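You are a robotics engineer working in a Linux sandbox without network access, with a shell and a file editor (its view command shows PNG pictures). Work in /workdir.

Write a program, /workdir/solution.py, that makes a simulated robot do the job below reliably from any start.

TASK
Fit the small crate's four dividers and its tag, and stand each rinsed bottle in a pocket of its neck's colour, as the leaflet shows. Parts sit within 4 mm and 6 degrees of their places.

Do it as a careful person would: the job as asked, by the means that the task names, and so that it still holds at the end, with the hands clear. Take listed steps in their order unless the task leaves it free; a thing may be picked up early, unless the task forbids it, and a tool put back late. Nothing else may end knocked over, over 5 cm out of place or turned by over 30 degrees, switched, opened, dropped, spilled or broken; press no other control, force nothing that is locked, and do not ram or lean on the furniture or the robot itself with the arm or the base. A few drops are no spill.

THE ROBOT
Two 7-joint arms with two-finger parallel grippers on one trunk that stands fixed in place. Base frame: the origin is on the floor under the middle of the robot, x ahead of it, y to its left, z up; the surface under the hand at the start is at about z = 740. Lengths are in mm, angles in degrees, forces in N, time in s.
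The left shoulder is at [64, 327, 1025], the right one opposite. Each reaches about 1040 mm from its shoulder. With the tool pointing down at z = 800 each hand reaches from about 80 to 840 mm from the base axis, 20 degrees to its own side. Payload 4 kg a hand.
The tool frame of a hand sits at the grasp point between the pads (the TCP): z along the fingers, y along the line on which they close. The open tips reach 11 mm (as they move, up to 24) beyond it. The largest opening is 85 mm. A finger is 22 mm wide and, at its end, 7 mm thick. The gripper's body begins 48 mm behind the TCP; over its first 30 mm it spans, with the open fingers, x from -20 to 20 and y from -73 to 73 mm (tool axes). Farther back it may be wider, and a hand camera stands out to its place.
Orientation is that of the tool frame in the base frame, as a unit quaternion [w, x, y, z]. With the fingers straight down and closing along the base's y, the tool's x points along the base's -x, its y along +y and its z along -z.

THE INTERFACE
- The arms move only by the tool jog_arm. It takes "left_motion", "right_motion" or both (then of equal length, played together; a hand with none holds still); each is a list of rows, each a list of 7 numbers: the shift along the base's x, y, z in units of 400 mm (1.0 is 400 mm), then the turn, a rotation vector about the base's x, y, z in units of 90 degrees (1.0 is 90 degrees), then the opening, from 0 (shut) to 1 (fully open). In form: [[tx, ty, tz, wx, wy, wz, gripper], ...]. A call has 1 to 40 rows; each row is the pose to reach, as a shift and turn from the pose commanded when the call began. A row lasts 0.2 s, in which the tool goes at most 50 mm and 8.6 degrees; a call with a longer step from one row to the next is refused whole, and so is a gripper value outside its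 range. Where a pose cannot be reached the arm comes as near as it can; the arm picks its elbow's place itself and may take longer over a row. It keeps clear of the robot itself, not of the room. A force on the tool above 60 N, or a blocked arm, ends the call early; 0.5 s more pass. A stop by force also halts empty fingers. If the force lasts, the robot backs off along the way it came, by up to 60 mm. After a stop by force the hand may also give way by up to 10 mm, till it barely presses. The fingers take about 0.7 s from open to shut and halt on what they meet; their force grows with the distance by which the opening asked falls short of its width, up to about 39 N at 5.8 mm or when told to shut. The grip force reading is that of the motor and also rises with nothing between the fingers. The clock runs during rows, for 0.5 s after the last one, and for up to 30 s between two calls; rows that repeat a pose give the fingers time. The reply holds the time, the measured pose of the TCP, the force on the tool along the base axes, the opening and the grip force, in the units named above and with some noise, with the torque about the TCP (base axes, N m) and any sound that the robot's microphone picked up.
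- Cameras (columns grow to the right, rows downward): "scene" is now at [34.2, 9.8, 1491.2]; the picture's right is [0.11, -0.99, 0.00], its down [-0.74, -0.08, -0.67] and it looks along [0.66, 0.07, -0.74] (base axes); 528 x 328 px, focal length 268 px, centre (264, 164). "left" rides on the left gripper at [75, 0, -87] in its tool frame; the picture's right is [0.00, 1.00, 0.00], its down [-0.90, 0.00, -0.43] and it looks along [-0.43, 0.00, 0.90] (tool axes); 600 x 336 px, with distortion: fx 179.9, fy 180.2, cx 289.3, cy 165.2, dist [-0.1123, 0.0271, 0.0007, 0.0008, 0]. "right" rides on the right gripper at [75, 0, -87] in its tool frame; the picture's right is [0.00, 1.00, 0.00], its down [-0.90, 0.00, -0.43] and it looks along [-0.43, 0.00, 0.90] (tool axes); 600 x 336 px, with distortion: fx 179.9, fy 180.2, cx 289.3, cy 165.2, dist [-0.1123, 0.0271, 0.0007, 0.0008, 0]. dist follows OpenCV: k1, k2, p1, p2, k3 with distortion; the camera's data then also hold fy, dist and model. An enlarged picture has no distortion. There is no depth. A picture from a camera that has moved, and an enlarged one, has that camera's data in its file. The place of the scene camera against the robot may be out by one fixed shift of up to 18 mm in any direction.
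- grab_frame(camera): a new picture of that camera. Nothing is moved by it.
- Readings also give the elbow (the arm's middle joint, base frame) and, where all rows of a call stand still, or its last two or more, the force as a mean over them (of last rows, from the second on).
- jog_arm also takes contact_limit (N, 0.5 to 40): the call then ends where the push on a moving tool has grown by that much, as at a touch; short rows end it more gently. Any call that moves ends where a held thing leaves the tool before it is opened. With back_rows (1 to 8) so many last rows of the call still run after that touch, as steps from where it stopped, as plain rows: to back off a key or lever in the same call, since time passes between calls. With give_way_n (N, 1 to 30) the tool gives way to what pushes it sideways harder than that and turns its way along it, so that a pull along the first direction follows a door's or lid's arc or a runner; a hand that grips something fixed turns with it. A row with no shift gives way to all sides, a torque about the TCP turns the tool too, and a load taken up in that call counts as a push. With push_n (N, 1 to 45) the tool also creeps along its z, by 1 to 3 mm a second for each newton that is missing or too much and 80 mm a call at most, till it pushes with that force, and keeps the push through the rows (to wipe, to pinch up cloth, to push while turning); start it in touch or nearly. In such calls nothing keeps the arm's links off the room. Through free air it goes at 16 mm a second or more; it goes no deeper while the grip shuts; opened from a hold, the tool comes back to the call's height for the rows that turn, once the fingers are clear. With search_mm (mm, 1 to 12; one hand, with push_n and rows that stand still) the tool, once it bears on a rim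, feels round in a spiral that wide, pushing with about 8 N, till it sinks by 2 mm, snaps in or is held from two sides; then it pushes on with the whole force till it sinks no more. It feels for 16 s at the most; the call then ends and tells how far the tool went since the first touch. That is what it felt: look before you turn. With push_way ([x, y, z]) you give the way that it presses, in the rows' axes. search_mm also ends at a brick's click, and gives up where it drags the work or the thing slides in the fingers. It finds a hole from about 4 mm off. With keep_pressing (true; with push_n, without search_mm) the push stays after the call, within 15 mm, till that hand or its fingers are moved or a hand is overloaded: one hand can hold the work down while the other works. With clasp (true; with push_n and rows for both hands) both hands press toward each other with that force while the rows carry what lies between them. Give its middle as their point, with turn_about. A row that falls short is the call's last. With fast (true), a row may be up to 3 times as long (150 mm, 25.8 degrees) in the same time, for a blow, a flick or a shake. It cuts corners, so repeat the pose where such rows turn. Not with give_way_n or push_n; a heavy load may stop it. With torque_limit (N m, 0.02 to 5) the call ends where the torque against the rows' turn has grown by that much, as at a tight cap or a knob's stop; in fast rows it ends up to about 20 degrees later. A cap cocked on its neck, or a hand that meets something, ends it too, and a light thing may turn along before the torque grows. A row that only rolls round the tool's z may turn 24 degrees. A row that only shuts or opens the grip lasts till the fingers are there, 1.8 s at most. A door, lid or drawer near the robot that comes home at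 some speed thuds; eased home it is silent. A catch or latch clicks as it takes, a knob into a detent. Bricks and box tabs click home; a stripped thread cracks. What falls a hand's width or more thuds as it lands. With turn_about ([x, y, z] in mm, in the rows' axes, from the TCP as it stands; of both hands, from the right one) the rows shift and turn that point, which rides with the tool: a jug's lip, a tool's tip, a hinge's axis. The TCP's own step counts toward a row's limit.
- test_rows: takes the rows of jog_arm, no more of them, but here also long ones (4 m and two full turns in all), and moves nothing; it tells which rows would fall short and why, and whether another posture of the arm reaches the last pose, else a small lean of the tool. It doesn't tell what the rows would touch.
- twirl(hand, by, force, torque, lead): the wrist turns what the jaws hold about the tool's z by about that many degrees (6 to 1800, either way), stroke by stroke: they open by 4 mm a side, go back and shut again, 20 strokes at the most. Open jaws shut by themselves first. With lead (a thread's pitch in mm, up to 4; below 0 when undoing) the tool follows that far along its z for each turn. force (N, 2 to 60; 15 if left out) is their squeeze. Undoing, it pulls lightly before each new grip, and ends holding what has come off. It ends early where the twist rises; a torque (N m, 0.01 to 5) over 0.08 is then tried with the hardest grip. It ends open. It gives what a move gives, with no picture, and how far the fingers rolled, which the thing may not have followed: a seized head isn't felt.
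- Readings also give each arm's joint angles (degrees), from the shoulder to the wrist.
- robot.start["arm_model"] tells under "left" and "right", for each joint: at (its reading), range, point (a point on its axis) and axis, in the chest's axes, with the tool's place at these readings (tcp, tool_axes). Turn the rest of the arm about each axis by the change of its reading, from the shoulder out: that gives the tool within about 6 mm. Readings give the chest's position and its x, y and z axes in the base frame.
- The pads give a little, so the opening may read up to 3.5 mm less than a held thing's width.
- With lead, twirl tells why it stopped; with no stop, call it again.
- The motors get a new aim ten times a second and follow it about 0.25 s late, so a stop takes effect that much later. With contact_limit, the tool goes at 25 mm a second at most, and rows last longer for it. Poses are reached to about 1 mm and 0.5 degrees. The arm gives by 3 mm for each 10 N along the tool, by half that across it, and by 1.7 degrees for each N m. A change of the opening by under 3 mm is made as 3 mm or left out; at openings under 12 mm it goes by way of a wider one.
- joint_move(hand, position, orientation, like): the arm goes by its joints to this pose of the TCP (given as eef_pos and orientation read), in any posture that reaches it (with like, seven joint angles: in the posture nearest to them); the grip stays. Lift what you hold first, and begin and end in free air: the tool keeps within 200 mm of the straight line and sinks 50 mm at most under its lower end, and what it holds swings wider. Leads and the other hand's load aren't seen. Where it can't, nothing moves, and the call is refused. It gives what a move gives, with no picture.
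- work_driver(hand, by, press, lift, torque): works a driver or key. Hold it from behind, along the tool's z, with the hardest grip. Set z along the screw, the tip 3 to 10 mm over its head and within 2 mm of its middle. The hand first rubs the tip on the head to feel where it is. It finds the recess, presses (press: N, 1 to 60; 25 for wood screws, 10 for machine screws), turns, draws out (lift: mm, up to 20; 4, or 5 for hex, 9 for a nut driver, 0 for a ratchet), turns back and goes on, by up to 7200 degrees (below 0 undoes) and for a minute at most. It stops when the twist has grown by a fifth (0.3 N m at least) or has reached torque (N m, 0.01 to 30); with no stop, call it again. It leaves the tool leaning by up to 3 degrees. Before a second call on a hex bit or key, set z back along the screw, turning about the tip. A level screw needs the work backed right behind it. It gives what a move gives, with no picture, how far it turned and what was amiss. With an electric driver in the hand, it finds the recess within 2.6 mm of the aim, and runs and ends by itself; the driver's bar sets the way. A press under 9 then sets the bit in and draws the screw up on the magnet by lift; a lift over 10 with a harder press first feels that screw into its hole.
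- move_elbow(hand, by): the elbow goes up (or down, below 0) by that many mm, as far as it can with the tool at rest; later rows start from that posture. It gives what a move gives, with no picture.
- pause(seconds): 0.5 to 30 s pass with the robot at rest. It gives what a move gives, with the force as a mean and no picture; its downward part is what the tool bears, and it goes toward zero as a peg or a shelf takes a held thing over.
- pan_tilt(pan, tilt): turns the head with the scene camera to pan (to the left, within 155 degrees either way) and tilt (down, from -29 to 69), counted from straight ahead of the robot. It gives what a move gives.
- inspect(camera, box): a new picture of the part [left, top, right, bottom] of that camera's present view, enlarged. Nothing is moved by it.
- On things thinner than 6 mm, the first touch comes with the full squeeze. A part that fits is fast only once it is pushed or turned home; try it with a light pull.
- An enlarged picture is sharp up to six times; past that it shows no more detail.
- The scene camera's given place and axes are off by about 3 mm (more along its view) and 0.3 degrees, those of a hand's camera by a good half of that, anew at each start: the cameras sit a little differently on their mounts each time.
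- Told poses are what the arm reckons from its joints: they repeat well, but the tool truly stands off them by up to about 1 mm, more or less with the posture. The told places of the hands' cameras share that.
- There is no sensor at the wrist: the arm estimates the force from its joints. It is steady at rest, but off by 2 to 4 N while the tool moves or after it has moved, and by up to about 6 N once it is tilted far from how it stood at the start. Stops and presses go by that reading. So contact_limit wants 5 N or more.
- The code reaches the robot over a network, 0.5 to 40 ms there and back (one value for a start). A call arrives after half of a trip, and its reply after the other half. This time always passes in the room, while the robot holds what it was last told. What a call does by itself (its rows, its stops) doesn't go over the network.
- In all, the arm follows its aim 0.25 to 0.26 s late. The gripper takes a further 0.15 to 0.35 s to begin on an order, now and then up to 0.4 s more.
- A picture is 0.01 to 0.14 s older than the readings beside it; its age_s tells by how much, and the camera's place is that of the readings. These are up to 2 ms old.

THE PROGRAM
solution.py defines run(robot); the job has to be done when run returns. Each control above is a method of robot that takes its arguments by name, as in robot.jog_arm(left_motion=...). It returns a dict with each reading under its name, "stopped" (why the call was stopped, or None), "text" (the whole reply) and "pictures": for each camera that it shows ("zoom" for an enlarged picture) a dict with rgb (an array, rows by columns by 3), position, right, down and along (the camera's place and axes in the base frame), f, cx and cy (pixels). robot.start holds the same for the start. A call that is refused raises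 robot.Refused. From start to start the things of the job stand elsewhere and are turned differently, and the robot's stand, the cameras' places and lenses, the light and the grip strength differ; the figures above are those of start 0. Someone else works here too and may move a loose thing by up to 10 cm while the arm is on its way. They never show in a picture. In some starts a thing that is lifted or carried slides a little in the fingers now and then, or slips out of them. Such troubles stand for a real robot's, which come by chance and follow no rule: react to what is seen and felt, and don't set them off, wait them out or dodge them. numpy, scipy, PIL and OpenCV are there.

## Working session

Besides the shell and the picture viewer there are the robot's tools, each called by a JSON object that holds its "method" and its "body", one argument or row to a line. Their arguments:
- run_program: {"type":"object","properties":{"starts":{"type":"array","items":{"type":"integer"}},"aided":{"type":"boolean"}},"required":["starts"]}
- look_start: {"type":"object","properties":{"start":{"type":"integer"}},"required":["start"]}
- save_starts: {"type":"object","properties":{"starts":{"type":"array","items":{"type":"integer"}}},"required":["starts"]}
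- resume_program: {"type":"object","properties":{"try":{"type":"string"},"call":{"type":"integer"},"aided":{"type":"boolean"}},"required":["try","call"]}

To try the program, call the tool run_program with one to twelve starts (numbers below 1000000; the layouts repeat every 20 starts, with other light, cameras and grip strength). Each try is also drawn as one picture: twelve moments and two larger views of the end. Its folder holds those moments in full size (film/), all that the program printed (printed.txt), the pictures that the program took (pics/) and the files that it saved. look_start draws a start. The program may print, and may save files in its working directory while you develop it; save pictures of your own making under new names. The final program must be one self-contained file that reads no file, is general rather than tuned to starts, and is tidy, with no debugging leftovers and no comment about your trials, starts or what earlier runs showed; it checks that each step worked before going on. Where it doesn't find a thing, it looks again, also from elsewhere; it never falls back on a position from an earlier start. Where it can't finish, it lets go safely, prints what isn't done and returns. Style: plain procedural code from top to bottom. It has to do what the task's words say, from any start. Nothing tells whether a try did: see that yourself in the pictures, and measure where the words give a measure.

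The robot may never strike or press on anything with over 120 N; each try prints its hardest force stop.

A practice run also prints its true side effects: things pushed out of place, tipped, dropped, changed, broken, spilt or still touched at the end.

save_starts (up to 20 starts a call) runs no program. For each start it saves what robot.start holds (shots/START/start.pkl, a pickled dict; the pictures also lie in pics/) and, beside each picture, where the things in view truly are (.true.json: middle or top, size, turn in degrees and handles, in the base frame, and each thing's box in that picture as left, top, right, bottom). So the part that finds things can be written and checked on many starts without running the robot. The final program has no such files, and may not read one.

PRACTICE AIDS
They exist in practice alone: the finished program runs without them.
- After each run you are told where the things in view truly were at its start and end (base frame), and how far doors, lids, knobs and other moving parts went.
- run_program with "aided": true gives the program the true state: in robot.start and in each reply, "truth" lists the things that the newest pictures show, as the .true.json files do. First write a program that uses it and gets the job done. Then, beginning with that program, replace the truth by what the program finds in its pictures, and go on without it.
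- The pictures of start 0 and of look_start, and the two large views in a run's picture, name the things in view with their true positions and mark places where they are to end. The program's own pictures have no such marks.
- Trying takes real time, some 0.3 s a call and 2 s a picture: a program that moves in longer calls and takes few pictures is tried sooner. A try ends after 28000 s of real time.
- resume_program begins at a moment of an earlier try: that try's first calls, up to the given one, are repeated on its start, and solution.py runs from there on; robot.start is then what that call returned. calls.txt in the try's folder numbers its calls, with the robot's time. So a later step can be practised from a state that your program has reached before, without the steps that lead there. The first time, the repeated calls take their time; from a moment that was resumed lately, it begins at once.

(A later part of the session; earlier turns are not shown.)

```bash
cd /workdir && cat src/p_tag1.py && wc -l src/*.py && cat build.sh
```

```text
def run(robot):
    hand = restore(robot)
    ex, ey = yawed(W["crate"][2]).T[:2]
    tilt = 10 if pose(hand)[1][:, 0] @ ex < 0 else -10
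    p, R = edge_grip(holder(), HOLDER_TOP + TAG_GRIP + 12.0, W["crate"][2] + 180.0, tilt)
    move(hand, (p + 8 * ex, R), step=20.0)
    for limit, inward in ((7, 0), (12, 0), (12, -2), (12, -4), (12, 2.5), (12, 5)):
        row = []
        for lat in (0, 1.2, -1.2, 2.4, -2.4, -3.6):
            q = p - inward * ex + lat * ey
            move(hand, (q, R), step=20.0)
            t = feel(hand, (at_height(q, 881.0), R), limit=limit, first=26.0, last=26.0)
            m = np.array(S["now"][hand + "_eef_pos"])
            row.append(f"{lat:+.1f}:{m[2]:.0f}{'t' if t else ''}({(m - p) @ ey:+.1f},{-(m - p) @ ex:+.1f})")
            move(hand, (q, R), step=20.0)
        move(hand, (p + 8 * ex, R), step=20.0)
        tr = [t for t in call("grab_frame", camera=hand)["truth"] if t["name"] == "crate tag"][0]
        print("limit", limit, "inward", inward, *row, "| in hand", (tr["centre"] - pose(hand)[0]) @ yawed(W["crate"][2]), tr["tilt"])
   240 src/a_base.py
   263 src/b_plan.py
   120 src/c_see.py
   126 src/d_1core.py
    50 src/d_2things.py
    75 src/d_3bottles.py
    82 src/d_4parts.py
   202 src/d_5looks.py
   156 src/dev.py
    34 src/drop.py
   656 src/e_steps.py
    19 src/p_tag1.py
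    26 src/probe1.py
    24 src/probe2.py
    30 src/shove.py
    49 src/truth.py
  2152 total
#!/bin/sh
# build.sh [dev file] -> solution.py
cd /workdir; cat src/a_base.py src/b_plan.py src/c_see.py $(ls src/d_*.py 2>/dev/null) src/e_steps.py $1 > solution.py; python3 -m py_compile solution.py
```

```bash
cd /workdir && cat src/e_steps.py
```

```text
# ---------------------------------------------------------------------------- taking and putting

def holding(hand):
    load = S["load"][hand]
    return load is not None and abs(opening(hand) - load["width"]) < max(1.5, 0.12 * load["width"])


def take(hand, what, grip, width):
    """Creep the last bit to a grip pose, shut the fingers and check what is between them."""
    back = pose(hand)[0] - grip[0]
    move(hand, (grip[0] + back * 36.0 / max(36.0, np.linalg.norm(back)), grip[1]), step=30.0)
    if feel(hand, grip) and np.linalg.norm(pose(hand)[0] - grip[0]) > 4.0:
        raise Setback(f"something is in the way of {what}")
    S["load"][hand] = {"what": what, "width": width, "wide": S["grip"][hand], "trail": [pose(hand)]}
    set_grip(hand, 0.0)
    if not holding(hand):
        raise Setback(f"{what} is not between the fingers")


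def carry(hand, *poses, step=35.0):
    load = S["load"][hand]
    for goal in poses:
        move(hand, goal, step=step)
        load["trail"].append(goal)
        if not holding(hand):
            raise Setback(f"{load['what']} left the fingers")


def release(hand, away):
    """Open the fingers and draw them straight away."""
    set_grip(hand, S["load"][hand]["wide"])
    S["load"][hand] = None
    move(hand, shifted(hand, away), step=30.0)


def lower_in(hand, entry, depth, slack, nudges):
    """Lower the load from the entry pose by depth, or to a touch within slack of that.

    Where it lands on a rim instead, it is lifted and tried again a little to the side.
    """
    for nudge in nudges:
        p, R = entry[0] + nudge, entry[1]
        move(hand, (p, R), step=20.0)
        touched = feel(hand, (p - UP * depth, R), first=26.0, last=14.0)
        if not holding(hand):
            raise Setback(f"{S['load'][hand]['what']} left the fingers")
        if not touched or pose(hand)[0][2] < p[2] - depth + slack:
            return
        move(hand, (p, R), step=20.0)
    raise Setback(f"{S['load'][hand]['what']} does not go in")


def tips_below(R):
    """How far the lowest corner of the shut fingers is below the TCP."""
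    return 11.0 * abs(R[2, 0]) - TIP * R[2, 2]


def press_home(hand, what, top, R):
    """Press on a part's top edge with shut fingers and tell by the touch that it is down."""
    goal = top + tips_below(R) * UP - at_height(TIP * R[:, 2], 0.0)
    set_grip(hand, 0.0)
    move(hand, (at_height(goal, pose(hand)[0][2]), R))
    feel(hand, (goal - UP * 22.0, R), limit=10.0, last=30.0)
    proud = pose(hand)[0][2] - goal[2]
    move(hand, shifted(hand, UP * 30.0))
    if not -7.0 < proud < 3.5:
        raise Setback(f"{what} is not seated")


# ---------------------------------------------------------------------------- truing the cameras

def calibrate(hand):
    """Look at the crate with the hand rolled three ways to learn how its camera sits; then true the scene camera."""
    before, middle = W["crate"], at_height(W["crate"], RIM)
    toward = heading(middle - S["arm"][hand]["shoulder"])
    options = list(itertools.product((0, 14, 27, 40), (175.0, 215.0, 260.0), (0, -30, 30), (0, -40, 40)))
    routes = []
    for tilt, back, swivel, first in options:
        R = pointing(toward + swivel, tilt)
        routes.append([(middle - back * R[:, 2], R @ yawed(first + roll)) for roll in (-80.0, 0.0, 80.0)])
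    costs = [tilt / 2.0 + (back - 175.0) / 5.0 + (abs(swivel) + abs(first)) / 20.0
             for tilt, back, swivel, first in options]
    looks = []
    for goal in routes[begin_route(hand, "a view of the crate", routes, costs, FULL_OPENING)]:
        move(hand, goal)
        looks.append(crate_pictures(hand))
    go_home(hand)
    view = crate_pictures("scene")[1]
    if find_crate(view, [before]) is None:
        raise Setback("the crate has been moved")
    true_hand_camera(hand, looks)
    W["stale"] = true_scene_camera(view, before, W["crate"]) > 4.0


# ---------------------------------------------------------------------------- bringing the crate into reach

def reach_left_over(crates):
    """For rows of crate places: how much of the arms' reach is left at the hardest job."""
    middle, along = crates[:, 0] + 1j * crates[:, 1], np.exp(1j * np.radians(crates[:, 2]))

    def left_over(hand, spot, height, lean, tilts):
        shoulder, tilts = S["arm"][hand]["shoulder"], np.radians(tilts)[:, None]
        wrist = spot + lean * WRIST_BACK * np.sin(tilts)
        rise_of_wrist = height + WRIST_BACK * np.cos(tilts) - shoulder[2]
        span = np.hypot(abs(wrist - complex(*shoulder[:2])), rise_of_wrist)
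        return np.minimum(WRIST_REACH - span, W["left_bound"] - 75.0 - wrist.imag).max(0)

    left = [left_over("left", middle + offset * along, PLATE_CARRY, along * lean, PLATE_TILTS)
            for offset, lean in ((0.0, 1.0), (-PITCH, 1j), (PITCH, 1j))]
    for corner in (1.5 + 0.5j, 1.5 - 0.5j, -1.5 + 0.5j, -1.5 - 0.5j):
        spot = middle + corner * PITCH * along
        inward = complex(*S["arm"]["left"]["shoulder"][:2]) - spot
        left.append(left_over("left", spot, BOTTLE_CARRY, inward / abs(inward), [BOTTLE_TILTS[-1] - 5.0]))
    left.append(np.maximum(*[left_over(hand, middle + HOLDER_X * along, TAG_CARRY, along, TAG_TILTS)
                             for hand in HANDS]))
    return np.min(left, axis=0)


def room_for_crate(crates):
    """For rows of crate places: how far its outline keeps from the table's ends and each other thing."""
    edge = np.linspace(-1.0, 1.0, 9)
    outline = np.concatenate([edge * CRATE_HALF[0] + side * 1j * CRATE_HALF[1] for side in (1, -1)]
                             + [side * CRATE_HALF[0] + 1j * edge[1:-1] * CRATE_HALF[1] for side in (1, -1)])
    flat = (crates[:, :1] + 1j * crates[:, 1:2]) + outline * np.exp(1j * np.radians(crates[:, 2:]))
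    points = np.stack([flat.real, flat.imag, np.full(flat.shape, TABLE + 20.0)], -1)
    gaps = ([wall_distance(points) - 30.0] + [bottle_distance(points, bottle) for bottle in W["bottles"]]
            + [box_distance(points, *box) for name, box in W["boxes"].items() if name != "crate"])
    return np.stack(gaps, 1).min(2)


def better_crate_places():
    """Places to which the crate can be slid and where the jobs are in reach, with their costs."""
    crate = W["crate"]
    changes = np.array(list(itertools.product(range(-200, 21, 10), range(-160, 161, 20), range(-105, 106, 15))))
    left = reach_left_over(crate + changes)
    useful = left > reach_left_over(crate[None])[0] + 10.0
    changes, left = changes[useful], left[useful]
    if len(changes) == 0:
        return [], []
    way = np.min([room_for_crate(crate + f * changes) for f in np.linspace(0.125, 1.0, 8)], axis=0)
    costs = (np.hypot(changes[:, 0], changes[:, 1]) / 20.0 + abs(changes[:, 2]) / 10.0
             + 2.0 * np.maximum(0.0, 25.0 - left) + np.maximum(0.0, 30.0 - way).max(1))
    fit = np.flatnonzero((way >= np.minimum(12.0, room_for_crate(crate[None]) - 1.0)).all(1))
    fit = fit[np.argsort(costs[fit])[:6]]
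    return crate + changes[fit], costs[fit]


def wall_grip(crate, spot, yaw, lift=0.0):
    return placed(crate, [*spot, RIM - 4.0 + lift]), pointing(crate[2] + yaw)


def bring_crate_into_reach():
    """Where some job in the crate would be out of reach, take it by a wall and slide it nearer."""
    if any("side" in bottle for bottle in W["bottles"]) or reach_left_over(W["crate"][None])[0] >= 0.0:
        return
    crate = W["crate"]
    spots = [((x * PITCH, y * WALL_MIDDLE), yaw) for x in (-1.5, -0.5, 0.5, 1.5) for y in (1, -1) for yaw in (0, 180)]
    options, routes, costs = [], [], []
    for (goal, cost), (spot, yaw) in itertools.product(zip(*better_crate_places()), spots):
        options.append((goal, spot, yaw))
        routes.append([wall_grip(crate, spot, yaw, 140.0)]
                      + [wall_grip(crate + f * (goal - crate), spot, yaw) for f in np.linspace(0.0, 1.0, 5)]
                      + [wall_grip(goal, spot, yaw, 60.0)])
        costs.append(cost + abs(spot[0]) / 10.0)
    if not routes:
        return
    goal, spot, yaw = options[begin_route("left", "the crate's wall", routes, costs, 36.0)]
    see_crate("left")
    crate = W["crate"]
    move("left", wall_grip(crate, spot, yaw, 50.0))
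    take("left", "the crate's wall", wall_grip(crate, spot, yaw), WALL_THICK)
    S["load"]["left"]["trail"] = []
    move("left", wall_grip(crate, spot, yaw, 6.0))
    goal[2] = crate[2] + wrapped(goal[2] - crate[2])
    count = math.ceil(max(np.hypot(*(goal - crate)[:2]) / 10.0, abs(goal[2] - crate[2]) / 3.5))
    slide = [wall_grip(crate + k / count * (goal - crate), spot, yaw, 6.0) for k in range(1, count + 1)]
    stopped = send("left", slide + [wall_grip(goal, spot, yaw, lift) for lift in (6.0, 3.0, 0.0)], contact_limit=20.0)
    release("left", UP * 140.0)
    if stopped:
        raise Setback("the crate met something while it was slid")
    set_crate(goal)
    see_crate("left")


# ---------------------------------------------------------------------------- the dividers

def groove(length, offset):
    """Where a divider belongs: x, y and yaw."""
    return place_in(W["crate"], offset, 0.0, 0.0 if length == LONG else 90.0)


def along_line(place, z, yaw, tilt):
    """The tool over a plate's middle and in its plane, turned the way that is nearer to yaw."""
    return at_height(place, z), pointing(place[2] + 180.0 * round((yaw - place[2]) / 180.0), tilt)


def plate_look(place, length, yaw):
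    p, R = along_line(place, RACK_FLOOR + DIVIDER_HEIGHT + 155.0, yaw, 0.0)
    return p - (0.0 if length == LONG else 45.0) * R[:, 0], R


def plate_route(plate, target, yaws, tilt, height):
    """Look, over the rack, grip, lifted, carried, over the groove, lowered."""
    lowest = FLOOR + PLATE_GRIP if plate["length"] == LONG else FLOOR + DIVIDER_HEIGHT + TIP + 6.0
    return ([plate_look(plate.get("best_seen", plate["place"]), plate["length"], yaws[0])]
            + [along_line(plate["place"], z, yaws[0], tilt)
               for z in (RACK_FLOOR + PLATE_GRIP + 60.0, RACK_FLOOR + PLATE_GRIP, height)]
            + [along_line(target, z, yaws[1], tilt) for z in (height, PLATE_CARRY, lowest)])


def plate_cost(routes, length):
    """What speaks against routes for the divider that hangs from the hand."""
    P, R = sampled([route[3:6] for route in routes])
    along = np.cross(R[..., 1], UP)
    points = np.stack([P + t * along - UP * drop for t in np.linspace(-length / 2, length / 2, 11)
                       for drop in (0.0, 50.0, PLATE_GRIP)], -2)
    return penalty(clearance(points, 3.0, None).min(1), 6.0, 30.0)


def view_of_rack(place, length):
    looks = [[plate_look(place, length, place[2] + turn)] for turn in (0.0, 180.0)]
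    begin_route("left", "the rack", looks, [0.0, 0.0], PLATE_OPENING)
    return picture("left")


def seek_divider(what, slot):
    """Look for a divider that does not show in its slot: from above, and then from the side it leans to.

    A leaning divider hides the rack on that side.
    """
    W["stale"] = True
    (length, x, y), rack = slot, W["boxes"]["rack"][0]
    view = view_of_rack(place_in(rack, x, y), length)
    side = min((1, -1), key=lambda side: shows(
        view, "brown", placed(rack, [(x + t, y + 8.0 * side, RACK_TOP) for t in top_run(length)])).sum())
    leans, aside = side * np.arange(0.0, 65.0, 15.0), place_in(rack, x, y + 160.0 * side)
    plate = find_plate(view, slot, leans)
    if plate is not None:
        return plate
    plate = find_plate(view_of_rack(aside, length), slot, leans)
    if plate is None:
        raise Setback(f"{what} is not in the rack")
    return dict(plate, best_seen=aside)


def sweep_upright(what, plate, p, R):
    """Set the open fingers over a leaning divider's top edge and bring it back over its slot.

    They stay above the crate's rim and the other dividers while the edge is close to one.
    """
    lean = slot_lean(plate["slot"], plate["place"])
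    edge = at_height(plate["place"], plate["top"])
    gaps = [box_distance(edge, one["place"], (one["length"] / 2, 0.0), RIM) for one in W["plates"] if one is not plate]
    tips = RIM if min(gaps + [box_distance(edge, *W["boxes"]["crate"])]) < 25.0 else plate["top"] - 10.0
    out, foot, z = unit(lean), p - lean, tips + tips_below(R) - 1.0
    start = max(np.linalg.norm(lean) - 6.0, 0.0)
    move("left", (at_height(foot + start * out, z + 30.0), R))
    for aside, height in ((start, z), (min(start, 7.0), z), (min(start, 7.0), p[2])):
        goal = at_height(foot + aside * out, height)
        if feel("left", (goal, R), limit=10.0, last=80.0) and np.linalg.norm(pose("left")[0] - goal) > 4.0:
            raise Setback(f"{what} does not come upright")
    plate["place"] = plate["place"] - lean


def let_divider_in(what, length, offset):
    """Take a divider from the rack and lower it into its grooves; the hand stays over it."""
    target = groove(length, offset)
    plates = [plate for plate in W["plates"] if plate["length"] == length]
    missing = {slot for slot in RACK_SLOTS if slot[0] == length} - W["emptied"] - {plate["slot"] for plate in plates}
    astray = [seek_divider(what, min(missing))] if missing else [plate for plate in plates if plate["leans"]]
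    options = [(plate, (plate["place"][2] + first, target[2] + second), tilt, height) for plate in astray or plates
               for first in (0.0, 180.0) for second in (0.0, 180.0)
               for tilt in PLATE_TILTS for height in (PLATE_CARRY, PLATE_CARRY + 112.0)
               if abs(wrapped(plate["place"][2] + first - target[2] - second)) < 150.0]
    routes = [plate_route(option[0], target, *option[1:]) for option in options]
    costs = plate_cost(routes, length) + [abs(tilt) / 2.0 + (z - PLATE_CARRY) / 8.0 for _, _, tilt, z in options]
    plate, yaws, tilt, height = options[begin_route("left", what, routes, costs, PLATE_OPENING)]

    see_plate("left", plate)
    route = plate_route(plate, target, yaws, tilt, height)
    move("left", route[1])
    if plate["leans"]:
        sweep_upright(what, plate, *route[2])
        route = plate_route(plate, target, yaws, tilt, height)
    take("left", what, route[2], THICK - 0.3)
    carry("left", *route[3:6])

    see_crate("left")
    target = groove(length, offset)
    entry = along_line(target, PLATE_CARRY, yaws[1], tilt)
    nudges = np.array(NUDGES) @ yawed(target[2]).T
    lower_in("left", entry, entry[0][2] - route[6][0][2] + (3.0 if length == LONG else 0.0), 22.0, nudges)
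    W["let_in"].add((length, offset))
    W["emptied"].add(plate["slot"])
    W["plates"] = [one for one in W["plates"] if one is not plate]
    set_rack(W["boxes"]["rack"][0])
    release("left", UP * (FLOOR + DIVIDER_HEIGHT + TIP + 25.0 - pose("left")[0][2]))


def fit_divider(length, offset):
    what = "the long divider" if length == LONG else "a short divider"
    if (length, offset) in W["let_in"]:
        place = groove(length, offset)
        routes = [[along_line(place, z, place[2] + turn, tilt) for z in (PLATE_CARRY, RIM)]
                  for tilt in PLATE_TILTS for turn in (0.0, 180.0)]
< truncated lines 306-348 >
...yaw in zip(corners, turned)]
            + [(target + UP * COLLAR_GRIP, pointing(turned[-1], tilt))])


def outward(point):
    return heading(point - S["arm"]["left"]["shoulder"])


def collar_look(foot, R):
    """A pose over an upright bottle from which the hand's camera sees the collar from the side."""
    ahead = np.cross(R[:, 1], -UP)
    offset = R @ CAMERA @ ahead
    shift = max(0.0, 65.0 - offset) if offset > 40.0 else -70.0 - offset
    return foot + (COLLAR_GRIP + 70.0) * UP + shift * ahead, R


def grip_collar(bottle, R):
    grip = bottle["foot"] + COLLAR_GRIP * bottle["axis"]
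    move("left", (grip + 70.0 * UP, R))
    take("left", f"the {bottle['colour']} bottle", (grip, R), 2 * COLLAR_RADIUS)


def take_by_collar(bottle, target, yaws, strictness):
    """Take an upright bottle so that it can go on to the target; return the yaws and tilt for that."""
    what = f"the {bottle['colour']} bottle"
    corners = level_path(bottle["foot"], target, bottle)
    options, routes, costs = [], [], []
    for first, second, tilt in itertools.product(yaws, SWIVELS, BOTTLE_TILTS):
        p, R = bottle["foot"] + COLLAR_GRIP * bottle["axis"], pointing(first, tilt)
        options.append(((first, outward(target) + second), tilt))
        way = delivery(corners, target, *options[-1])
        routes.append([collar_look(bottle["foot"], R), (p + 70.0 * UP, R), (p, R), *way,
                       (way[-1][0] + 70.0 * UP, way[-1][1]), collar_look(target, way[-1][1])])
        costs.append(tilt / 3.0 + abs(second) / 20.0 + strictness * abs(first - yaws[0]))
    chosen = options[begin_route("left", what, routes, costs, COLLAR_OPENING, bottle)]
    see_bottle("left", bottle)
    grip_collar(bottle, pointing(chosen[0][0], chosen[1]))
    S["load"]["left"].update(bottle=bottle, tilt=chosen[1])
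    return chosen


def bottle_cost(routes, bottle):
    """What speaks against routes for the bottle that the hand holds by its body."""
    P, R = sampled([route[2:] for route in routes])
    axes = np.array([route[1][1].T @ bottle["axis"] for route in routes])
    heights = np.array([20.0, 60.0, 100.0, 140.0, 180.0, 215.0]) - BODY_GRIP
    points = P[..., None, :] + heights[:, None] * np.einsum("nkij,nj->nki", R, axes)[..., None, :]
    gap = np.minimum(clearance(points, BOTTLE_RADIUS, bottle), low_clearance(points, BOTTLE_RADIUS))
    return penalty(gap.min(1), 8.0, 25.0)


def upending_route(bottle, side, spot, yaw):
    """Look, grip, lifted and held out upright, for a lying bottle."""
    p, across = bottle["foot"] + BODY_GRIP * bottle["axis"], np.cross(UP, bottle["axis"])
    off_middle = np.dot(p - at_height(W["boxes"]["tub"][0], p[2]), across)
    lean = 0.12 * np.sign(off_middle) if 80.0 < abs(off_middle) < 170.0 else 0.0     # away from the tub's wall
    R = frame(lean * across - UP, side * bottle["axis"])
    return [(p - 150.0 * R[:, 2] + 20.0 * R[:, 0], R), (p - BODY_SHORT * R[:, 2], R), (at_height(p, HAND_OVER), R),
            (at_height(spot, HAND_OVER), frame(yawed(yaw)[:, 0], side * UP))]


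def hold_out_upright(bottle):
    """The right hand takes a lying bottle and holds it out upright; return the yaw of its fingers."""
    what = f"the lying {bottle['colour']} bottle"
    spots = itertools.product((380, 450, 520), (-40, -110, -180, -250))
    options = list(itertools.product((1, -1), spots, (70, 90, 110)))
    routes = [upending_route(bottle, *option) for option in options]
    spans = [wrist_span("left", at_height(spot, BOTTLE_CARRY), pointing(yaw - 90.0, 12.0)) for _, spot, yaw in options]
    costs = (bottle_cost(routes, bottle) + penalty(WRIST_REACH + 20.0 - np.array(spans), 0.0, 70.0)
             + [8.0 * (side < 0) for side, _, _ in options])
    routes = [route + [(route[-1][0] - 100.0 * route[-1][1][:, 2], route[-1][1])] for route in routes]
    side, spot, yaw = options[begin_route("right", what, routes, costs, BODY_OPENING, bottle)]

    see_bottle("right", bottle)
    route = upending_route(bottle, side, spot, yaw)
    move("right", (route[1][0] - 70.0 * route[1][1][:, 2], route[1][1]))
    take("right", what, route[1], 2 * BOTTLE_RADIUS)
    carry("right", *route[2:])
    p, R = pose("right")
    bottle["axis"] = side * R[:, 0]
    bottle["foot"] = p + BODY_SHORT * R[:, 2] - BODY_GRIP * bottle["axis"]
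    return yaw


def set_bottle_down(bottle, target, R, nudges):
    """Lower the bottle that the left hand holds over the target until it stands, and let go."""
    lower_in("left", (at_height(target, BOTTLE_CARRY), R), BOTTLE_CARRY - target[2] - COLLAR_GRIP + 6.0, 34.0, nudges)
    bottle.update(foot=at_height(pose("left")[0], target[2]), axis=UP)
    release("left", UP * 70.0)


def centre_in_pocket(bottle, side, R):
    """Look where a bottle stands in its pocket, and lift it to the middle while it is off."""
    for _ in range(6):
        move("left", collar_look(bottle["foot"], R))
        see_crate("left")
        see_bottle("left", bottle)
        miss = at_height(pocket(W["crate"], bottle["colour"], side) - bottle["foot"], 0.0)
        if np.linalg.norm(miss) > 16.0:
            raise Setback(f"the {bottle['colour']} bottle does not stand in its pocket")
        if np.linalg.norm(miss) < CENTRED:
            bottle["side"] = side
            return
        grip_collar(bottle, R)
        grip = pose("left")[0]
        move("left", (grip + 6.0 * UP, R), (grip + 6.0 * UP + miss, R))
        feel("left", (grip + miss - 3.0 * UP, R), last=9.0)
        bottle["foot"] = bottle["foot"] + miss
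        release("left", UP * 70.0)
    raise Setback(f"the {bottle['colour']} bottle does not stay in the middle of its pocket")


def free_spot(bottle):
    """A clear place on which to stand a bottle: between things, so that the table is sure to be there."""
    spots = np.mgrid[200:900:15, -100:600:15, int(TABLE):int(TABLE) + 1].reshape(3, -1).T.astype(float)
    spots = spots[Delaunay(W["ground"]).find_simplex(spots[:, :2]) >= 0]
    room = [wall_distance(spots) - 30.0] + [box_distance(spots, *box) - 20.0 for box in W["boxes"].values()]
    room += [bottle_distance(spots + 25.0 * UP, one) for one in W["bottles"] if one is not bottle]
    out = np.linalg.norm((spots - S["arm"]["left"]["shoulder"])[:, :2], axis=1)
    worth = np.minimum(np.min(room, axis=0), 110.0) - 0.5 * np.maximum(0.0, abs(out - 480.0) - 130.0)
    if worth.max() < BOTTLE_RADIUS + 10.0:
        raise Setback("there is no room on the table for a bottle")
    return spots[worth.argmax()]


def stand_on_table(bottle, target, yaws, tilt):
    carry("left", *delivery(level_path(pose("left")[0], target, bottle), target, yaws, tilt)[:-1])
    set_bottle_down(bottle, target, pose("left")[1], np.zeros((1, 3)))


def make_room():
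    """Stand the bottle that is nearest to where a hand found no way somewhere else."""
    crowded, W["crowded"] = W["crowded"], []
    loose = [bottle for bottle in W["bottles"] if is_upright(bottle) and "side" not in bottle]
    gaps = [np.linalg.norm(crowded - bottle["foot"][:2], axis=1).min() for bottle in loose]
    near = [k for k in np.argsort(gaps) if 25.0 < gaps[k] < 220.0]
    if near:
        bottle = loose[near[0]]
        target = free_spot(bottle)
        stand_on_table(bottle, target, *take_by_collar(bottle, target, outward(bottle["foot"]) + SWIVELS, 0.05))


def crate_bottle(colour, rank):
    """Stand a bottle in the far (rank 0) or the near (rank 1) pocket of its colour."""
    bring_crate_into_reach()
    shoulder = S["arm"]["left"]["shoulder"]
    sides = sorted((1, -1), key=lambda side: -np.linalg.norm(pocket(W["crate"], colour, side) - shoulder))
    mine = [bottle for bottle in W["bottles"] if bottle["colour"] == colour]
    free = [side for side in sides if all(bottle.get("side") != side for bottle in mine)]
    if len(free) < 2 - rank:
        return
    waiting = [bottle for bottle in mine if "side" not in bottle]
    if not waiting:
        raise Setback(f"no {colour} bottle is to be seen")
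    side, target = free[0], pocket(W["crate"], colour, free[0])
    bottle = min(waiting, key=lambda bottle: (not is_upright(bottle), np.linalg.norm(bottle["foot"] - target)))

    if is_upright(bottle):
        yaws, tilt = take_by_collar(bottle, target, outward(bottle["foot"]) + SWIVELS, 0.05)
    else:
        rise("left")
        if np.linalg.norm(pose("left")[0][:2] - S["arm"]["right"]["shoulder"][:2]) < 650.0:
            go_home("left")
        yaws = hold_out_upright(bottle) - 90.0 + np.array([0, -12, 12])
        yaws, tilt = take_by_collar(bottle, target, yaws, 1.5)
        S["load"]["right"]["wide"] = FULL_OPENING
        release("right", -100.0 * pose("right")[1][:, 2])
    carry("left", *delivery(level_path(pose("left")[0], target, bottle), target, yaws, tilt)[:-1])

    see_crate("left")
    target = pocket(W["crate"], colour, side)
    set_bottle_down(bottle, target, pointing(yaws[1], tilt), 2.5 * np.array(NUDGES) @ yawed(W["crate"][2]).T)
    centre_in_pocket(bottle, side, pointing(yaws[1], tilt))
    go_home("right")


# ---------------------------------------------------------------------------- the tag

def edge_grip(place, z, toward, tilt):
    """The tool at the tag's edges, its fingers leaning toward that heading; under 0 the camera is behind."""
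    yaw = place[2] + 90.0 + 180.0 * round((toward - place[2] - 90.0) / 180.0)
    return at_height(place, z) - 3.0 * yawed(yaw)[:, 0], pointing(yaw + 180.0 * (tilt < 0), tilt)


def holder():
    return place_in(W["crate"], HOLDER_X, 0.0, 90.0)


def tag_route(toward, tilt):
    """Look, over the rack, grip, lifted, beside the crate, off the holder, lowered."""
    p, R = edge_grip(W["tag"], RACK_FLOOR + TAG_GRIP, toward, tilt)
    look = pointing(heading(np.cross(R[:, 1], -UP)), min(tilt, -10.0))
    over, out = edge_grip(holder(), TAG_CARRY, W["crate"][2] + 180.0, tilt), yawed(W["crate"][2])[:, 0]
    return [(p - 90.0 * look[:, 2], look), (p - 60.0 * R[:, 2], R), (p, R), (at_height(p, CLUTTER_TOP + 50.0), R),
            (at_height(over[0], CLUTTER_TOP + 50.0) + 30.0 * out, over[1]), (over[0] + 12.0 * out, over[1]),
            (at_height(over[0], HOLDER_FLOOR + TAG_GRIP + 5.0), over[1])]


def let_tag_in():
    """Take the tag from the rack by its edges and lower it into its holder; return the hand, which stays over it."""
    if W["tag"] is None:
        raise Setback("the tag is not in the rack")
    options = [(W["tag"][2] + turn, sign * tilt) for turn in (90.0, -90.0) for sign in (-1, 1) for tilt in TAG_TILTS
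               if abs(wrapped(W["tag"][2] + turn - W["crate"][2] - 180.0)) < 150.0]
    routes = [tag_route(*option) for option in options]
    routes = [route[:3] + [within_reach_of_either(goal) for goal in route[3:5]] + route[5:] for route in routes]
    costs = [abs(tilt) / 4.0 for _, tilt in options]
    hand = min(HANDS, key=lambda hand: choose(hand, routes, costs, TAG_OPENING)[2])
    toward, tilt = options[begin_route(hand, "the tag", routes, costs, TAG_OPENING)]

    see_tag(hand)
    route = tag_route(toward, tilt)
    move(hand, route[1])
    take(hand, "the tag", route[2], TAG_WIDTH)
    carry(hand, *[within_reach(hand, *goal) for goal in route[3:5]], route[5])

    see_crate(hand)
    entry = edge_grip(holder(), HOLDER_TOP + TAG_GRIP + 7.0, W["crate"][2] + 180.0, tilt)
    move(hand, (entry[0] + 8.0 * yawed(W["crate"][2])[:, 0], entry[1]), step=20.0)
    nudges = np.array(NUDGES) @ yawed(holder()[2]).T
    lower_in(hand, entry, entry[0][2] - route[6][0][2], 10.0, 0.7 * nudges)
    W["let_in"].add("tag")
    release(hand, UP * 40.0)
    return hand


def fit_tag():
    for hand in HANDS:
        go_home(hand)
    if "tag" in W["let_in"] and W["tag"] is None:
        routes = [[edge_grip(holder(), z, W["crate"][2] + 180.0, sign * tilt) for z in (TAG_CARRY, RIM + 50.0)]
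                  for tilt in TAG_TILTS for sign in (-1, 1)]
        hand = min(HANDS, key=lambda hand: choose(hand, routes, np.arange(len(routes)), 0.0)[2])
        begin_route(hand, "the tag", routes, np.arange(len(routes)), 0.0)
        see_crate(hand)
    else:
        hand = let_tag_in()
    press_home(hand, "the tag", at_height(holder(), HOLDER_FLOOR + TAG_HEIGHT), pose(hand)[1])


def within_reach_of_either(goal):
    return min((within_reach(hand, *goal) for hand in HANDS), key=lambda near: np.linalg.norm(near[0] - goal[0]))


# ---------------------------------------------------------------------------- the job

def put_back(hand):
    """Return what the hand holds to where it came from, or stand a bottle on the table."""
    load = S["load"][hand]
    if "bottle" in load:
        target = free_spot(load["bottle"])
        yaws = heading(np.cross(pose(hand)[1][:, 1], -UP)), outward(target)
        move(hand, (at_height(pose(hand)[0], BOTTLE_CARRY), pose(hand)[1]))
        stand_on_table(load["bottle"], target, yaws, load["tilt"])
    elif load["trail"]:
        move(hand, *load["trail"][:0:-1], step=30.0)
        feel(hand, load["trail"][0])


def let_go(hand):
    if S["load"][hand] is not None:
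        release(hand, UP * 60.0)


def clear_hands():
    """Leave both hands empty and out of the way, whatever went before."""
    for hand in HANDS:
        steps = [put_back] if holding(hand) and not (hand == "left" and holding("right")) else []
        for step in steps + [let_go, go_home]:
            try:
                step(hand)
            except Exception as trouble:
                print(f"While clearing the {hand} hand: {trouble}")


def attempt(what, step, *arguments):
    """Do a step; whatever goes wrong, clear the hands, look at everything anew and try again."""
    for setbacks in range(TRIES):
        W["setbacks"] = setbacks
        try:
            if W["stale"]:
                survey(thorough=setbacks >= 2)
            if len(W["crowded"]):
                make_room()
            step(*arguments)
            return True
        except Exception as trouble:
            print(f"Setback with {what}: {trouble}")
            clear_hands()
            W["stale"] = True
    return False


def run(robot):
    S.update(robot=robot, now=robot.start, load=dict.fromkeys(HANDS), grip=dict.fromkeys(HANDS, FULL_OPENING),
             arm={hand: read_arm_model(robot.start, hand) for hand in HANDS}, aim={})
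    for hand in HANDS:
        note_aim(hand)
    begin_seeing()
    clear_hands()
    for hand in ("right", "left"):
        attempt(f"the {hand} camera", calibrate, hand)
    steps = [("the long divider", fit_divider, LONG, 0.0)]
    steps += [(f"short divider {k + 1}", fit_divider, SHORT, (k - 1) * PITCH) for k in range(3)]
    steps += [(f"{colour} bottle {rank + 1}", crate_bottle, colour, rank) for colour in COLOURS for rank in (0, 1)]
    steps += [("the tag", fit_tag)]
    undone = [step[0] for step in itertools.dropwhile(lambda step: attempt(*step), steps)]
    clear_hands()
    print("Not done: " + ", ".join(undone) if undone else "The dividers, the bottles and the tag are in the crate.")
```

{"method": "resume_program", "body": {
  "try": "022_start219",
  "call": 666,
  "aided": true
}}

```text
start 219: the program ran to its end; ended at 1113 s after 121 calls; force stops 0; side effects: cr tag is still touched; picture: runs/023_start219/film.png
truly, at the start (base frame, mm): small crate middle [617.0, 112.0, 800.0], turned -90.0 degrees; long divider middle [481.0, 109.0, 803.0], turned -97.0 degrees; short divider middle [457.0, 192.0, 803.0], turned -97.0 degrees; short divider middle [438.0, 33.0, 803.0], turned -97.0 degrees; short divider middle [423.0, 196.0, 803.0], turned -97.0 degrees; crate tag middle [404.0, 37.0, 785.0], turned -97.0 degrees; green-necked bottle middle [608.0, -249.0, 772.0], turned 90.0 degrees; green-necked bottle middle [660.0, 328.0, 854.0], turned 139.0 degrees; orange-necked bottle middle [608.0, -401.0, 772.0], turned -90.0 degrees; orange-necked bottle middle [484.0, 361.0, 854.0], turned 1.0 degrees; pink-necked bottle middle [616.0, -173.0, 772.0], turned 90.0 degrees; pink-necked bottle middle [648.0, 518.0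, 854.0], turned -166.0 degrees; purple-necked bottle middle [616.0, -325.0, 772.0], turned 90.0 degrees; purple-necked bottle middle [495.0, 477.0, 854.0], turned 163.0 degrees; small tub middle [612.0, -287.0, 775.0], turned -90.0 degrees; divider rack middle [447.0, 113.0, 753.0], turned -97.0 degrees
truly, at the end (base frame, mm): small crate middle [617.0, 112.0, 800.0], turned -90.0 degrees; long divider middle [617.0, 116.0, 801.0], turned -91.0 degrees; short divider middle [617.0, 47.0, 801.0], turned 0.0 degrees; short divider middle [618.0, 186.0, 801.0], turned 180.0 degrees; short divider middle [617.0, 116.0, 801.0], turned 180.0 degrees; crate tag middle [618.0, -39.0, 892.0], turned 180.0 degrees; green-necked bottle middle [583.0, 220.0, 860.0], turned -11.0 degrees; green-necked bottle middle [652.0, 219.0, 860.0], turned 132.0 degrees; orange-necked bottle middle [582.0, 151.0, 860.0], turned 94.0 degrees; orange-necked bottle middle [653.0, 151.0, 860.0], turned -43.0 degrees; pink-necked bottle middle [583.0, 83.0, 860.0], turned 159.0 degrees; pink-necked bottle middle [651.0, 83.0, 860.0], turned 24.0 degrees; purple-necked bottle middle [582.0, 14.0, 860.0], turned 124.0 degrees; purple-necked bottle middle [655.0, 14.0, 860.0], turned 91.0 degrees; divider rack middle [447.0, 113.0, 753.0], turned -97.0 degrees; small tub middle [612.0, -287.0, 775.0], turned -90.0 degrees
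limit 7 inward 0 +0.0:887t(+0.2,-1.6) +1.2:912t(+0.7,+1.0) -1.2:901t(-0.7,-0.6) +2.4:912t(+1.9,+0.8) -2.4:887t(-1.7,-1.1) -3.6:912t(-3.9,+0.9) | in hand [ -4.   -0.2 -35. ] 4
limit 12 inward 0 +0.0:887t(+0.1,-1.1) +1.2:912t(+0.3,+1.5) -1.2:887(-0.3,-0.9) +2.4:912t(+1.8,+0.5) -2.4:887t(-2.0,-0.8) -3.6:912t(-2.9,+0.0) | in hand [ -4.   -0.2 -34. ] 2
limit 12 inward -2 +0.0:887(-0.5,-1.2) +1.2:912t(+1.4,-1.3) -1.2:911t(-1.8,-2.4) +2.4:912t(+2.7,-1.5) -2.4:911t(-1.9,-2.0) -3.6:912t(-3.6,-2.5) | in hand [ -3.9  -1.2 -35. ] 0
limit 12 inward -4 +0.0:887t(-0.5,-3.8) +1.2:912t(+1.7,-3.8) -1.2:887(-1.8,-4.1) +2.4:911t(+1.8,-3.7) -2.4:911t(-1.7,-4.1) -3.6:911t(-3.8,-3.6) | in hand [ -4.   -0.2 -34. ] 2
limit 12 inward 2.5 +0.0:911t(+0.0,+0.6) +1.2:911t(+0.7,+3.4) -1.2:909t(-0.4,+2.8) +2.4:911t(+1.5,+3.7) -2.4:912t(-2.4,+2.8) -3.6:912t(-3.1,+1.9) | in hand [ -1.   -0.1 -34. ] 11
limit 12 inward 5 +0.0:910t(-0.3,+4.8) +1.2:911t(+0.9,+5.5) -1.2:910t(-1.4,+4.5) +2.4:911t(+2.7,+5.4) -2.4:910t(-1.7,+4.5) -3.6:910t(-4.0,+5.1) | in hand [ -1.    0.9 -34. ] 11
```

```bash
cd /workdir && cat src/a_base.py
```

```text
"""Fit the crate's dividers, sort the bottles into it and put its tag in, in the leaflet's order.

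Lengths are in mm and angles in degrees, in the robot's base frame. The crate's own frame has
its origin in the middle of the pockets and x toward the purple end.
"""
import itertools
import math

import cv2
import numpy as np
from scipy.sparse.csgraph import dijkstra
from scipy.spatial import Delaunay
from scipy.spatial.transform import Rotation

# ---------------------------------------------------------------------------- the things

TABLE = 740.0
MIDDLE = np.array([580.0, 60.0, 0.0])      # of the part of the table that is searched
COLOURS = ("green", "orange", "pink", "purple")
PITCH = 69.0                       # from pocket to pocket
RIM = TABLE + 120.0
FLOOR = TABLE + 6.0                # inside the crate
CRATE_HALF = np.array([153.0, 82.0])
RIM_CORNERS = [(x, y, RIM) for x in (-150.0, 150.0) for y in (-90.0, 90.0)]
HOLDER_X, HOLDER_TOP, HOLDER_FLOOR = 145.5, TABLE + 102.0, TABLE + 75.0
LONG, SHORT, DIVIDER_HEIGHT, THICK = 274.0, 136.0, 110.0, 3.0
TAG_WIDTH, TAG_HEIGHT = 50.0, 75.0
CORNER = 4.0                       # the radius of a divider's corners
RACK_HALF, RACK_FLOOR, RACK_TOP = np.array([150.0, 44.5]), TABLE + 8.0, TABLE + 26.0
RACK_SLOTS = [(LONG, 0.0, 34.0), (SHORT, -80.0, 0.0), (SHORT, 80.0, 0.0), (SHORT, -80.0, -34.0)]
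TUB_HALF, TUB_RIM = np.array([185.0, 149.0]), TABLE + 70.0
BOTTLE_HEIGHT, BOTTLE_RADIUS, COLLAR_RADIUS = 228.0, 29.0, 18.0
COLLAR_MIDDLE, COLLAR_GRIP, BODY_GRIP = 205.0, 215.0, 100.0        # above the bottle's foot
WALL_MIDDLE, WALL_THICK = 75.5, 13.0       # of the crate's long walls, at the rim
CLUTTER_TOP = TABLE + 270.0        # nothing on the table is taller
PATCH_Y, PATCH_HALF = 75.15, (24.25, 5.15)  # of the coloured patches on the rim
HUES = {                           # hue, its tolerance, least and most saturation
    "red": (3, 11, 0.4, 2), "orange": (25, 11, 0.64, 2), "yellow": (47, 10, 0.42, 2),
    "green": (100, 30, 0.42, 2), "teal": (179, 14, 0.3, 2), "blue": (222, 16, 0.35, 2),
    "purple": (275, 31, 0.3, 2), "pink": (333, 22, 0.25, 0.68), "brown": (27, 10, 0.33, 0.7)}

# ---------------------------------------------------------------------------- the robot

HANDS = ("left", "right")
UP = np.array([0.0, 0.0, 1.0])
FINGERS_DOWN = np.diag([1.0, -1.0, -1.0])  # the hand's camera is on the far side
HOME = np.array([0.0, -8.0, 0.0, 72.0, 0.0, 90.0, 0.0])
CAMERA = np.array([75.0, 0.0, -87.0])      # in the tool's frame
WRIST_BACK = 309.0                 # from the TCP to the wrist's middle
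WRIST_REACH = 715.0                # from the shoulder, with the elbow still a little bent
FULL_OPENING = 85.0
TIP = 24.0                         # from the TCP to the ends of the shut fingers
UNFIT = 1000.0                     # the cost from which a route is not taken

# ---------------------------------------------------------------------------- how things are handled

PLATE_GRIP, TAG_GRIP = DIVIDER_HEIGHT - 8.0, TAG_HEIGHT - 3.0      # the TCP above their lower edge
BODY_SHORT = 4.0                   # the TCP stays this far short of a lying bottle's axis
PLATE_OPENING, TAG_OPENING, COLLAR_OPENING, BODY_OPENING = 24.0, 62.0, 56.0, 68.0
PLATE_CARRY, BOTTLE_CARRY = RIM + PLATE_GRIP + 18.0, RIM + COLLAR_GRIP + 20.0    # heights of the TCP
TAG_CARRY, HAND_OVER = RIM + TAG_GRIP + 8.0, TABLE + 210.0
PLATE_TILTS, BOTTLE_TILTS, TAG_TILTS = (0, 12, -12, 25, -25), (0, 14, 27, 40), (10, 17, 25)
SWIVELS = np.array([0.0, -25.0, 25.0, -50.0, 50.0, -80.0, 80.0])
CENTRED = 2.0                      # a bottle this near to its pocket's middle is left there
TRIES = 5                          # at each step
NUDGES = [(0, 0, 0), (1.5, 0, 0), (-1.5, 0, 0), (0, 1.5, 0), (0, -1.5, 0), (3, 0, 0), (-3, 0, 0)]

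S = {}    # the robot, its latest readings and its models
W = {}    # what has been seen of the table


class Setback(Exception):
    """A step did not work; it may be tried again after a new look."""


# ---------------------------------------------------------------------------- geometry

def unit(v):
    return np.asarray(v, float) / np.linalg.norm(v, axis=-1, keepdims=True)


def turn_by(vector):
    """The rotation matrix of a rotation vector in degrees."""
    return Rotation.from_rotvec(vector, degrees=True).as_matrix()


def turn_between(a, b):
    """The rotation vector, in degrees, that takes the frames a to the frames b."""
    return Rotation.from_matrix(b @ np.swapaxes(a, -1, -2)).as_rotvec(degrees=True)


def yawed(angle):
    c, s = math.cos(math.radians(angle)), math.sin(math.radians(angle))
    return np.array([[c, -s, 0.0], [s, c, 0.0], [0.0, 0.0, 1.0]])


def heading(v):
    return math.degrees(math.atan2(v[1], v[0]))


def wrapped(angle):
    return (angle + 180.0) % 360.0 - 180.0


def frame(z, x):
    """The frame with this z axis whose x axis is nearest to x."""
    z = unit(z)
    x = unit(x - z * np.dot(x, z))
    return np.stack([x, np.cross(z, x), z], axis=1)


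def pointing(yaw, tilt=0.0):
    """The tool with its camera toward yaw and its fingers leaning that way by tilt."""
    return yawed(yaw) @ turn_by([0.0, -tilt, 0.0]) @ FINGERS_DOWN


def at_height(p, z):
    return np.array([p[0], p[1], z])


def placed(place, points):
    """Points of a thing's own frame in the base frame; place is its x, y and yaw."""
    return np.asarray(points, float) @ yawed(place[2]).T + [place[0], place[1], 0.0]


def place_in(place, x, y, turn=0.0):
    """A place that is given in a thing's own frame."""
    return np.array([*placed(place, [x, y, 0.0])[:2], place[2] + turn])


def box_distance(points, place, half, top):
    """How far the points are from a box that stands on the table; below 0 inside it."""
    local = (points - [place[0], place[1], 0.0]) @ yawed(place[2])
    d = np.stack([abs(local[..., 0]) - half[0], abs(local[..., 1]) - half[1], local[..., 2] - top], -1)
    return np.linalg.norm(np.maximum(d, 0.0), axis=-1) + np.minimum(d.max(-1), 0.0)


def segment_distance(points, a, b):
    along = np.clip(((points - a) * (b - a)).sum(-1) / (((b - a) ** 2).sum(-1) + 1e-9), 0.0, 1.0)
    return np.linalg.norm(points - a - along[..., None] * (b - a), axis=-1)


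def pocket(crate, colour, side):
    """The middle of a pocket's floor."""
    return placed(crate, [(COLOURS.index(colour) - 1.5) * PITCH, side * PITCH / 2, FLOOR])


# ---------------------------------------------------------------------------- readings and moves

def call(control, **arguments):
    reply = getattr(S["robot"], control)(**arguments)
    if "left_eef_pos" in reply:
        S["now"] = reply
    return reply


def pose(hand):
    """The TCP and the tool's frame, as last commanded."""
    return S["aim"][hand]


def note_aim(hand, goal=None):
    """Keep the pose that was asked for if the hand is there, else the one that it reads.

    A hand with a load gets more leeway, for it gives way where the load bears on something.
    """
    w, x, y, z = S["now"][hand + "_orientation"]
    p, R = np.array(S["now"][hand + "_eef_pos"], float), Rotation.from_quat([x, y, z, w]).as_matrix()
    leeway = 1.0 if S["load"][hand] is None else 4.0
    there = goal and max(np.linalg.norm(p - goal[0]) / 1.3, np.linalg.norm(turn_between(R, goal[1])) / 0.5) < leeway
    S["aim"][hand] = goal if there else (p, R)


def joints(hand):
    return np.array(S["now"][hand + "_joint angles"], float)


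def opening(hand):
    return S["now"][hand + "_opening"]


def other(hand):
    return "right" if hand == "left" else "left"


def send(hand, path, **options):
    """Run poses as rows of one call and return why it stopped, if it did."""
    p0, R0 = pose(hand)
    grip = S["grip"][hand] / FULL_OPENING
    rows = [[float(v) for v in (*(p - p0) / 400.0, *turn_between(R0, R) / 90.0, grip)] for p, R in path]
    stopped = call("jog_arm", **{hand + "_motion": rows}, **options)["stopped"]
    note_aim(hand, None if stopped else path[-1])
    return stopped


def eased(a, b, step):
    """The poses of a straight move from a to b that starts and ends gently."""
    turn = turn_between(a[1], b[1])
    count = math.ceil(max(np.linalg.norm(b[0] - a[0]) / step, np.linalg.norm(turn) / (step / 5.6), 1e-6)) + 2
    speed = np.minimum(np.minimum(np.arange(1, count + 1), np.arange(count, 0, -1)), 3)
    return [(a[0] + f * (b[0] - a[0]), turn_by(f * turn) @ a[1]) for f in np.cumsum(speed) / speed.sum()]


def move(hand, *poses, step=45.0):
    """Go through the poses in straight lines, in free air."""
    for goal in poses:
        if np.allclose(pose(hand)[0], goal[0], atol=0.05) and np.allclose(pose(hand)[1], goal[1], atol=1e-3):
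            continue
        path = eased(pose(hand), goal, step)
        for first in range(0, len(path), 22):
            stopped = send(hand, path[first:first + 22])
            if stopped:
                raise Setback(stopped)
        if np.linalg.norm(pose(hand)[0] - goal[0]) > 12.0:
            raise Setback(f"the {hand} hand fell short")


def feel(hand, goal, limit=7.0, first=0.0, last=0.0):
    """Creep to a pose, most gently over the first and the last stretch; True if something was touched."""
    p, R = pose(hand)
    length, runs = max(np.linalg.norm(goal[0] - p), 0.1), [0.0]
    while runs[-1] < length:
        quick = min(20.0, length - last - runs[-1]) if runs[-1] >= first else 0.0
        runs.append(min(length, runs[-1] + max(2.5, quick)))
    turn = turn_between(R, goal[1])
    path = [(p + f * (goal[0] - p), turn_by(f * turn) @ R) for f in np.array(runs[1:]) / length]
    return any(send(hand, path[k:k + 40], contact_limit=limit) for k in range(0, len(path), 40))


def set_grip(hand, width):
    if abs(width - S["grip"][hand]) > 1.0:
        S["grip"][hand] = width
        send(hand, [pose(hand)] * 2)


def shifted(hand, by):
    p, R = pose(hand)
    return p + by, R
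```

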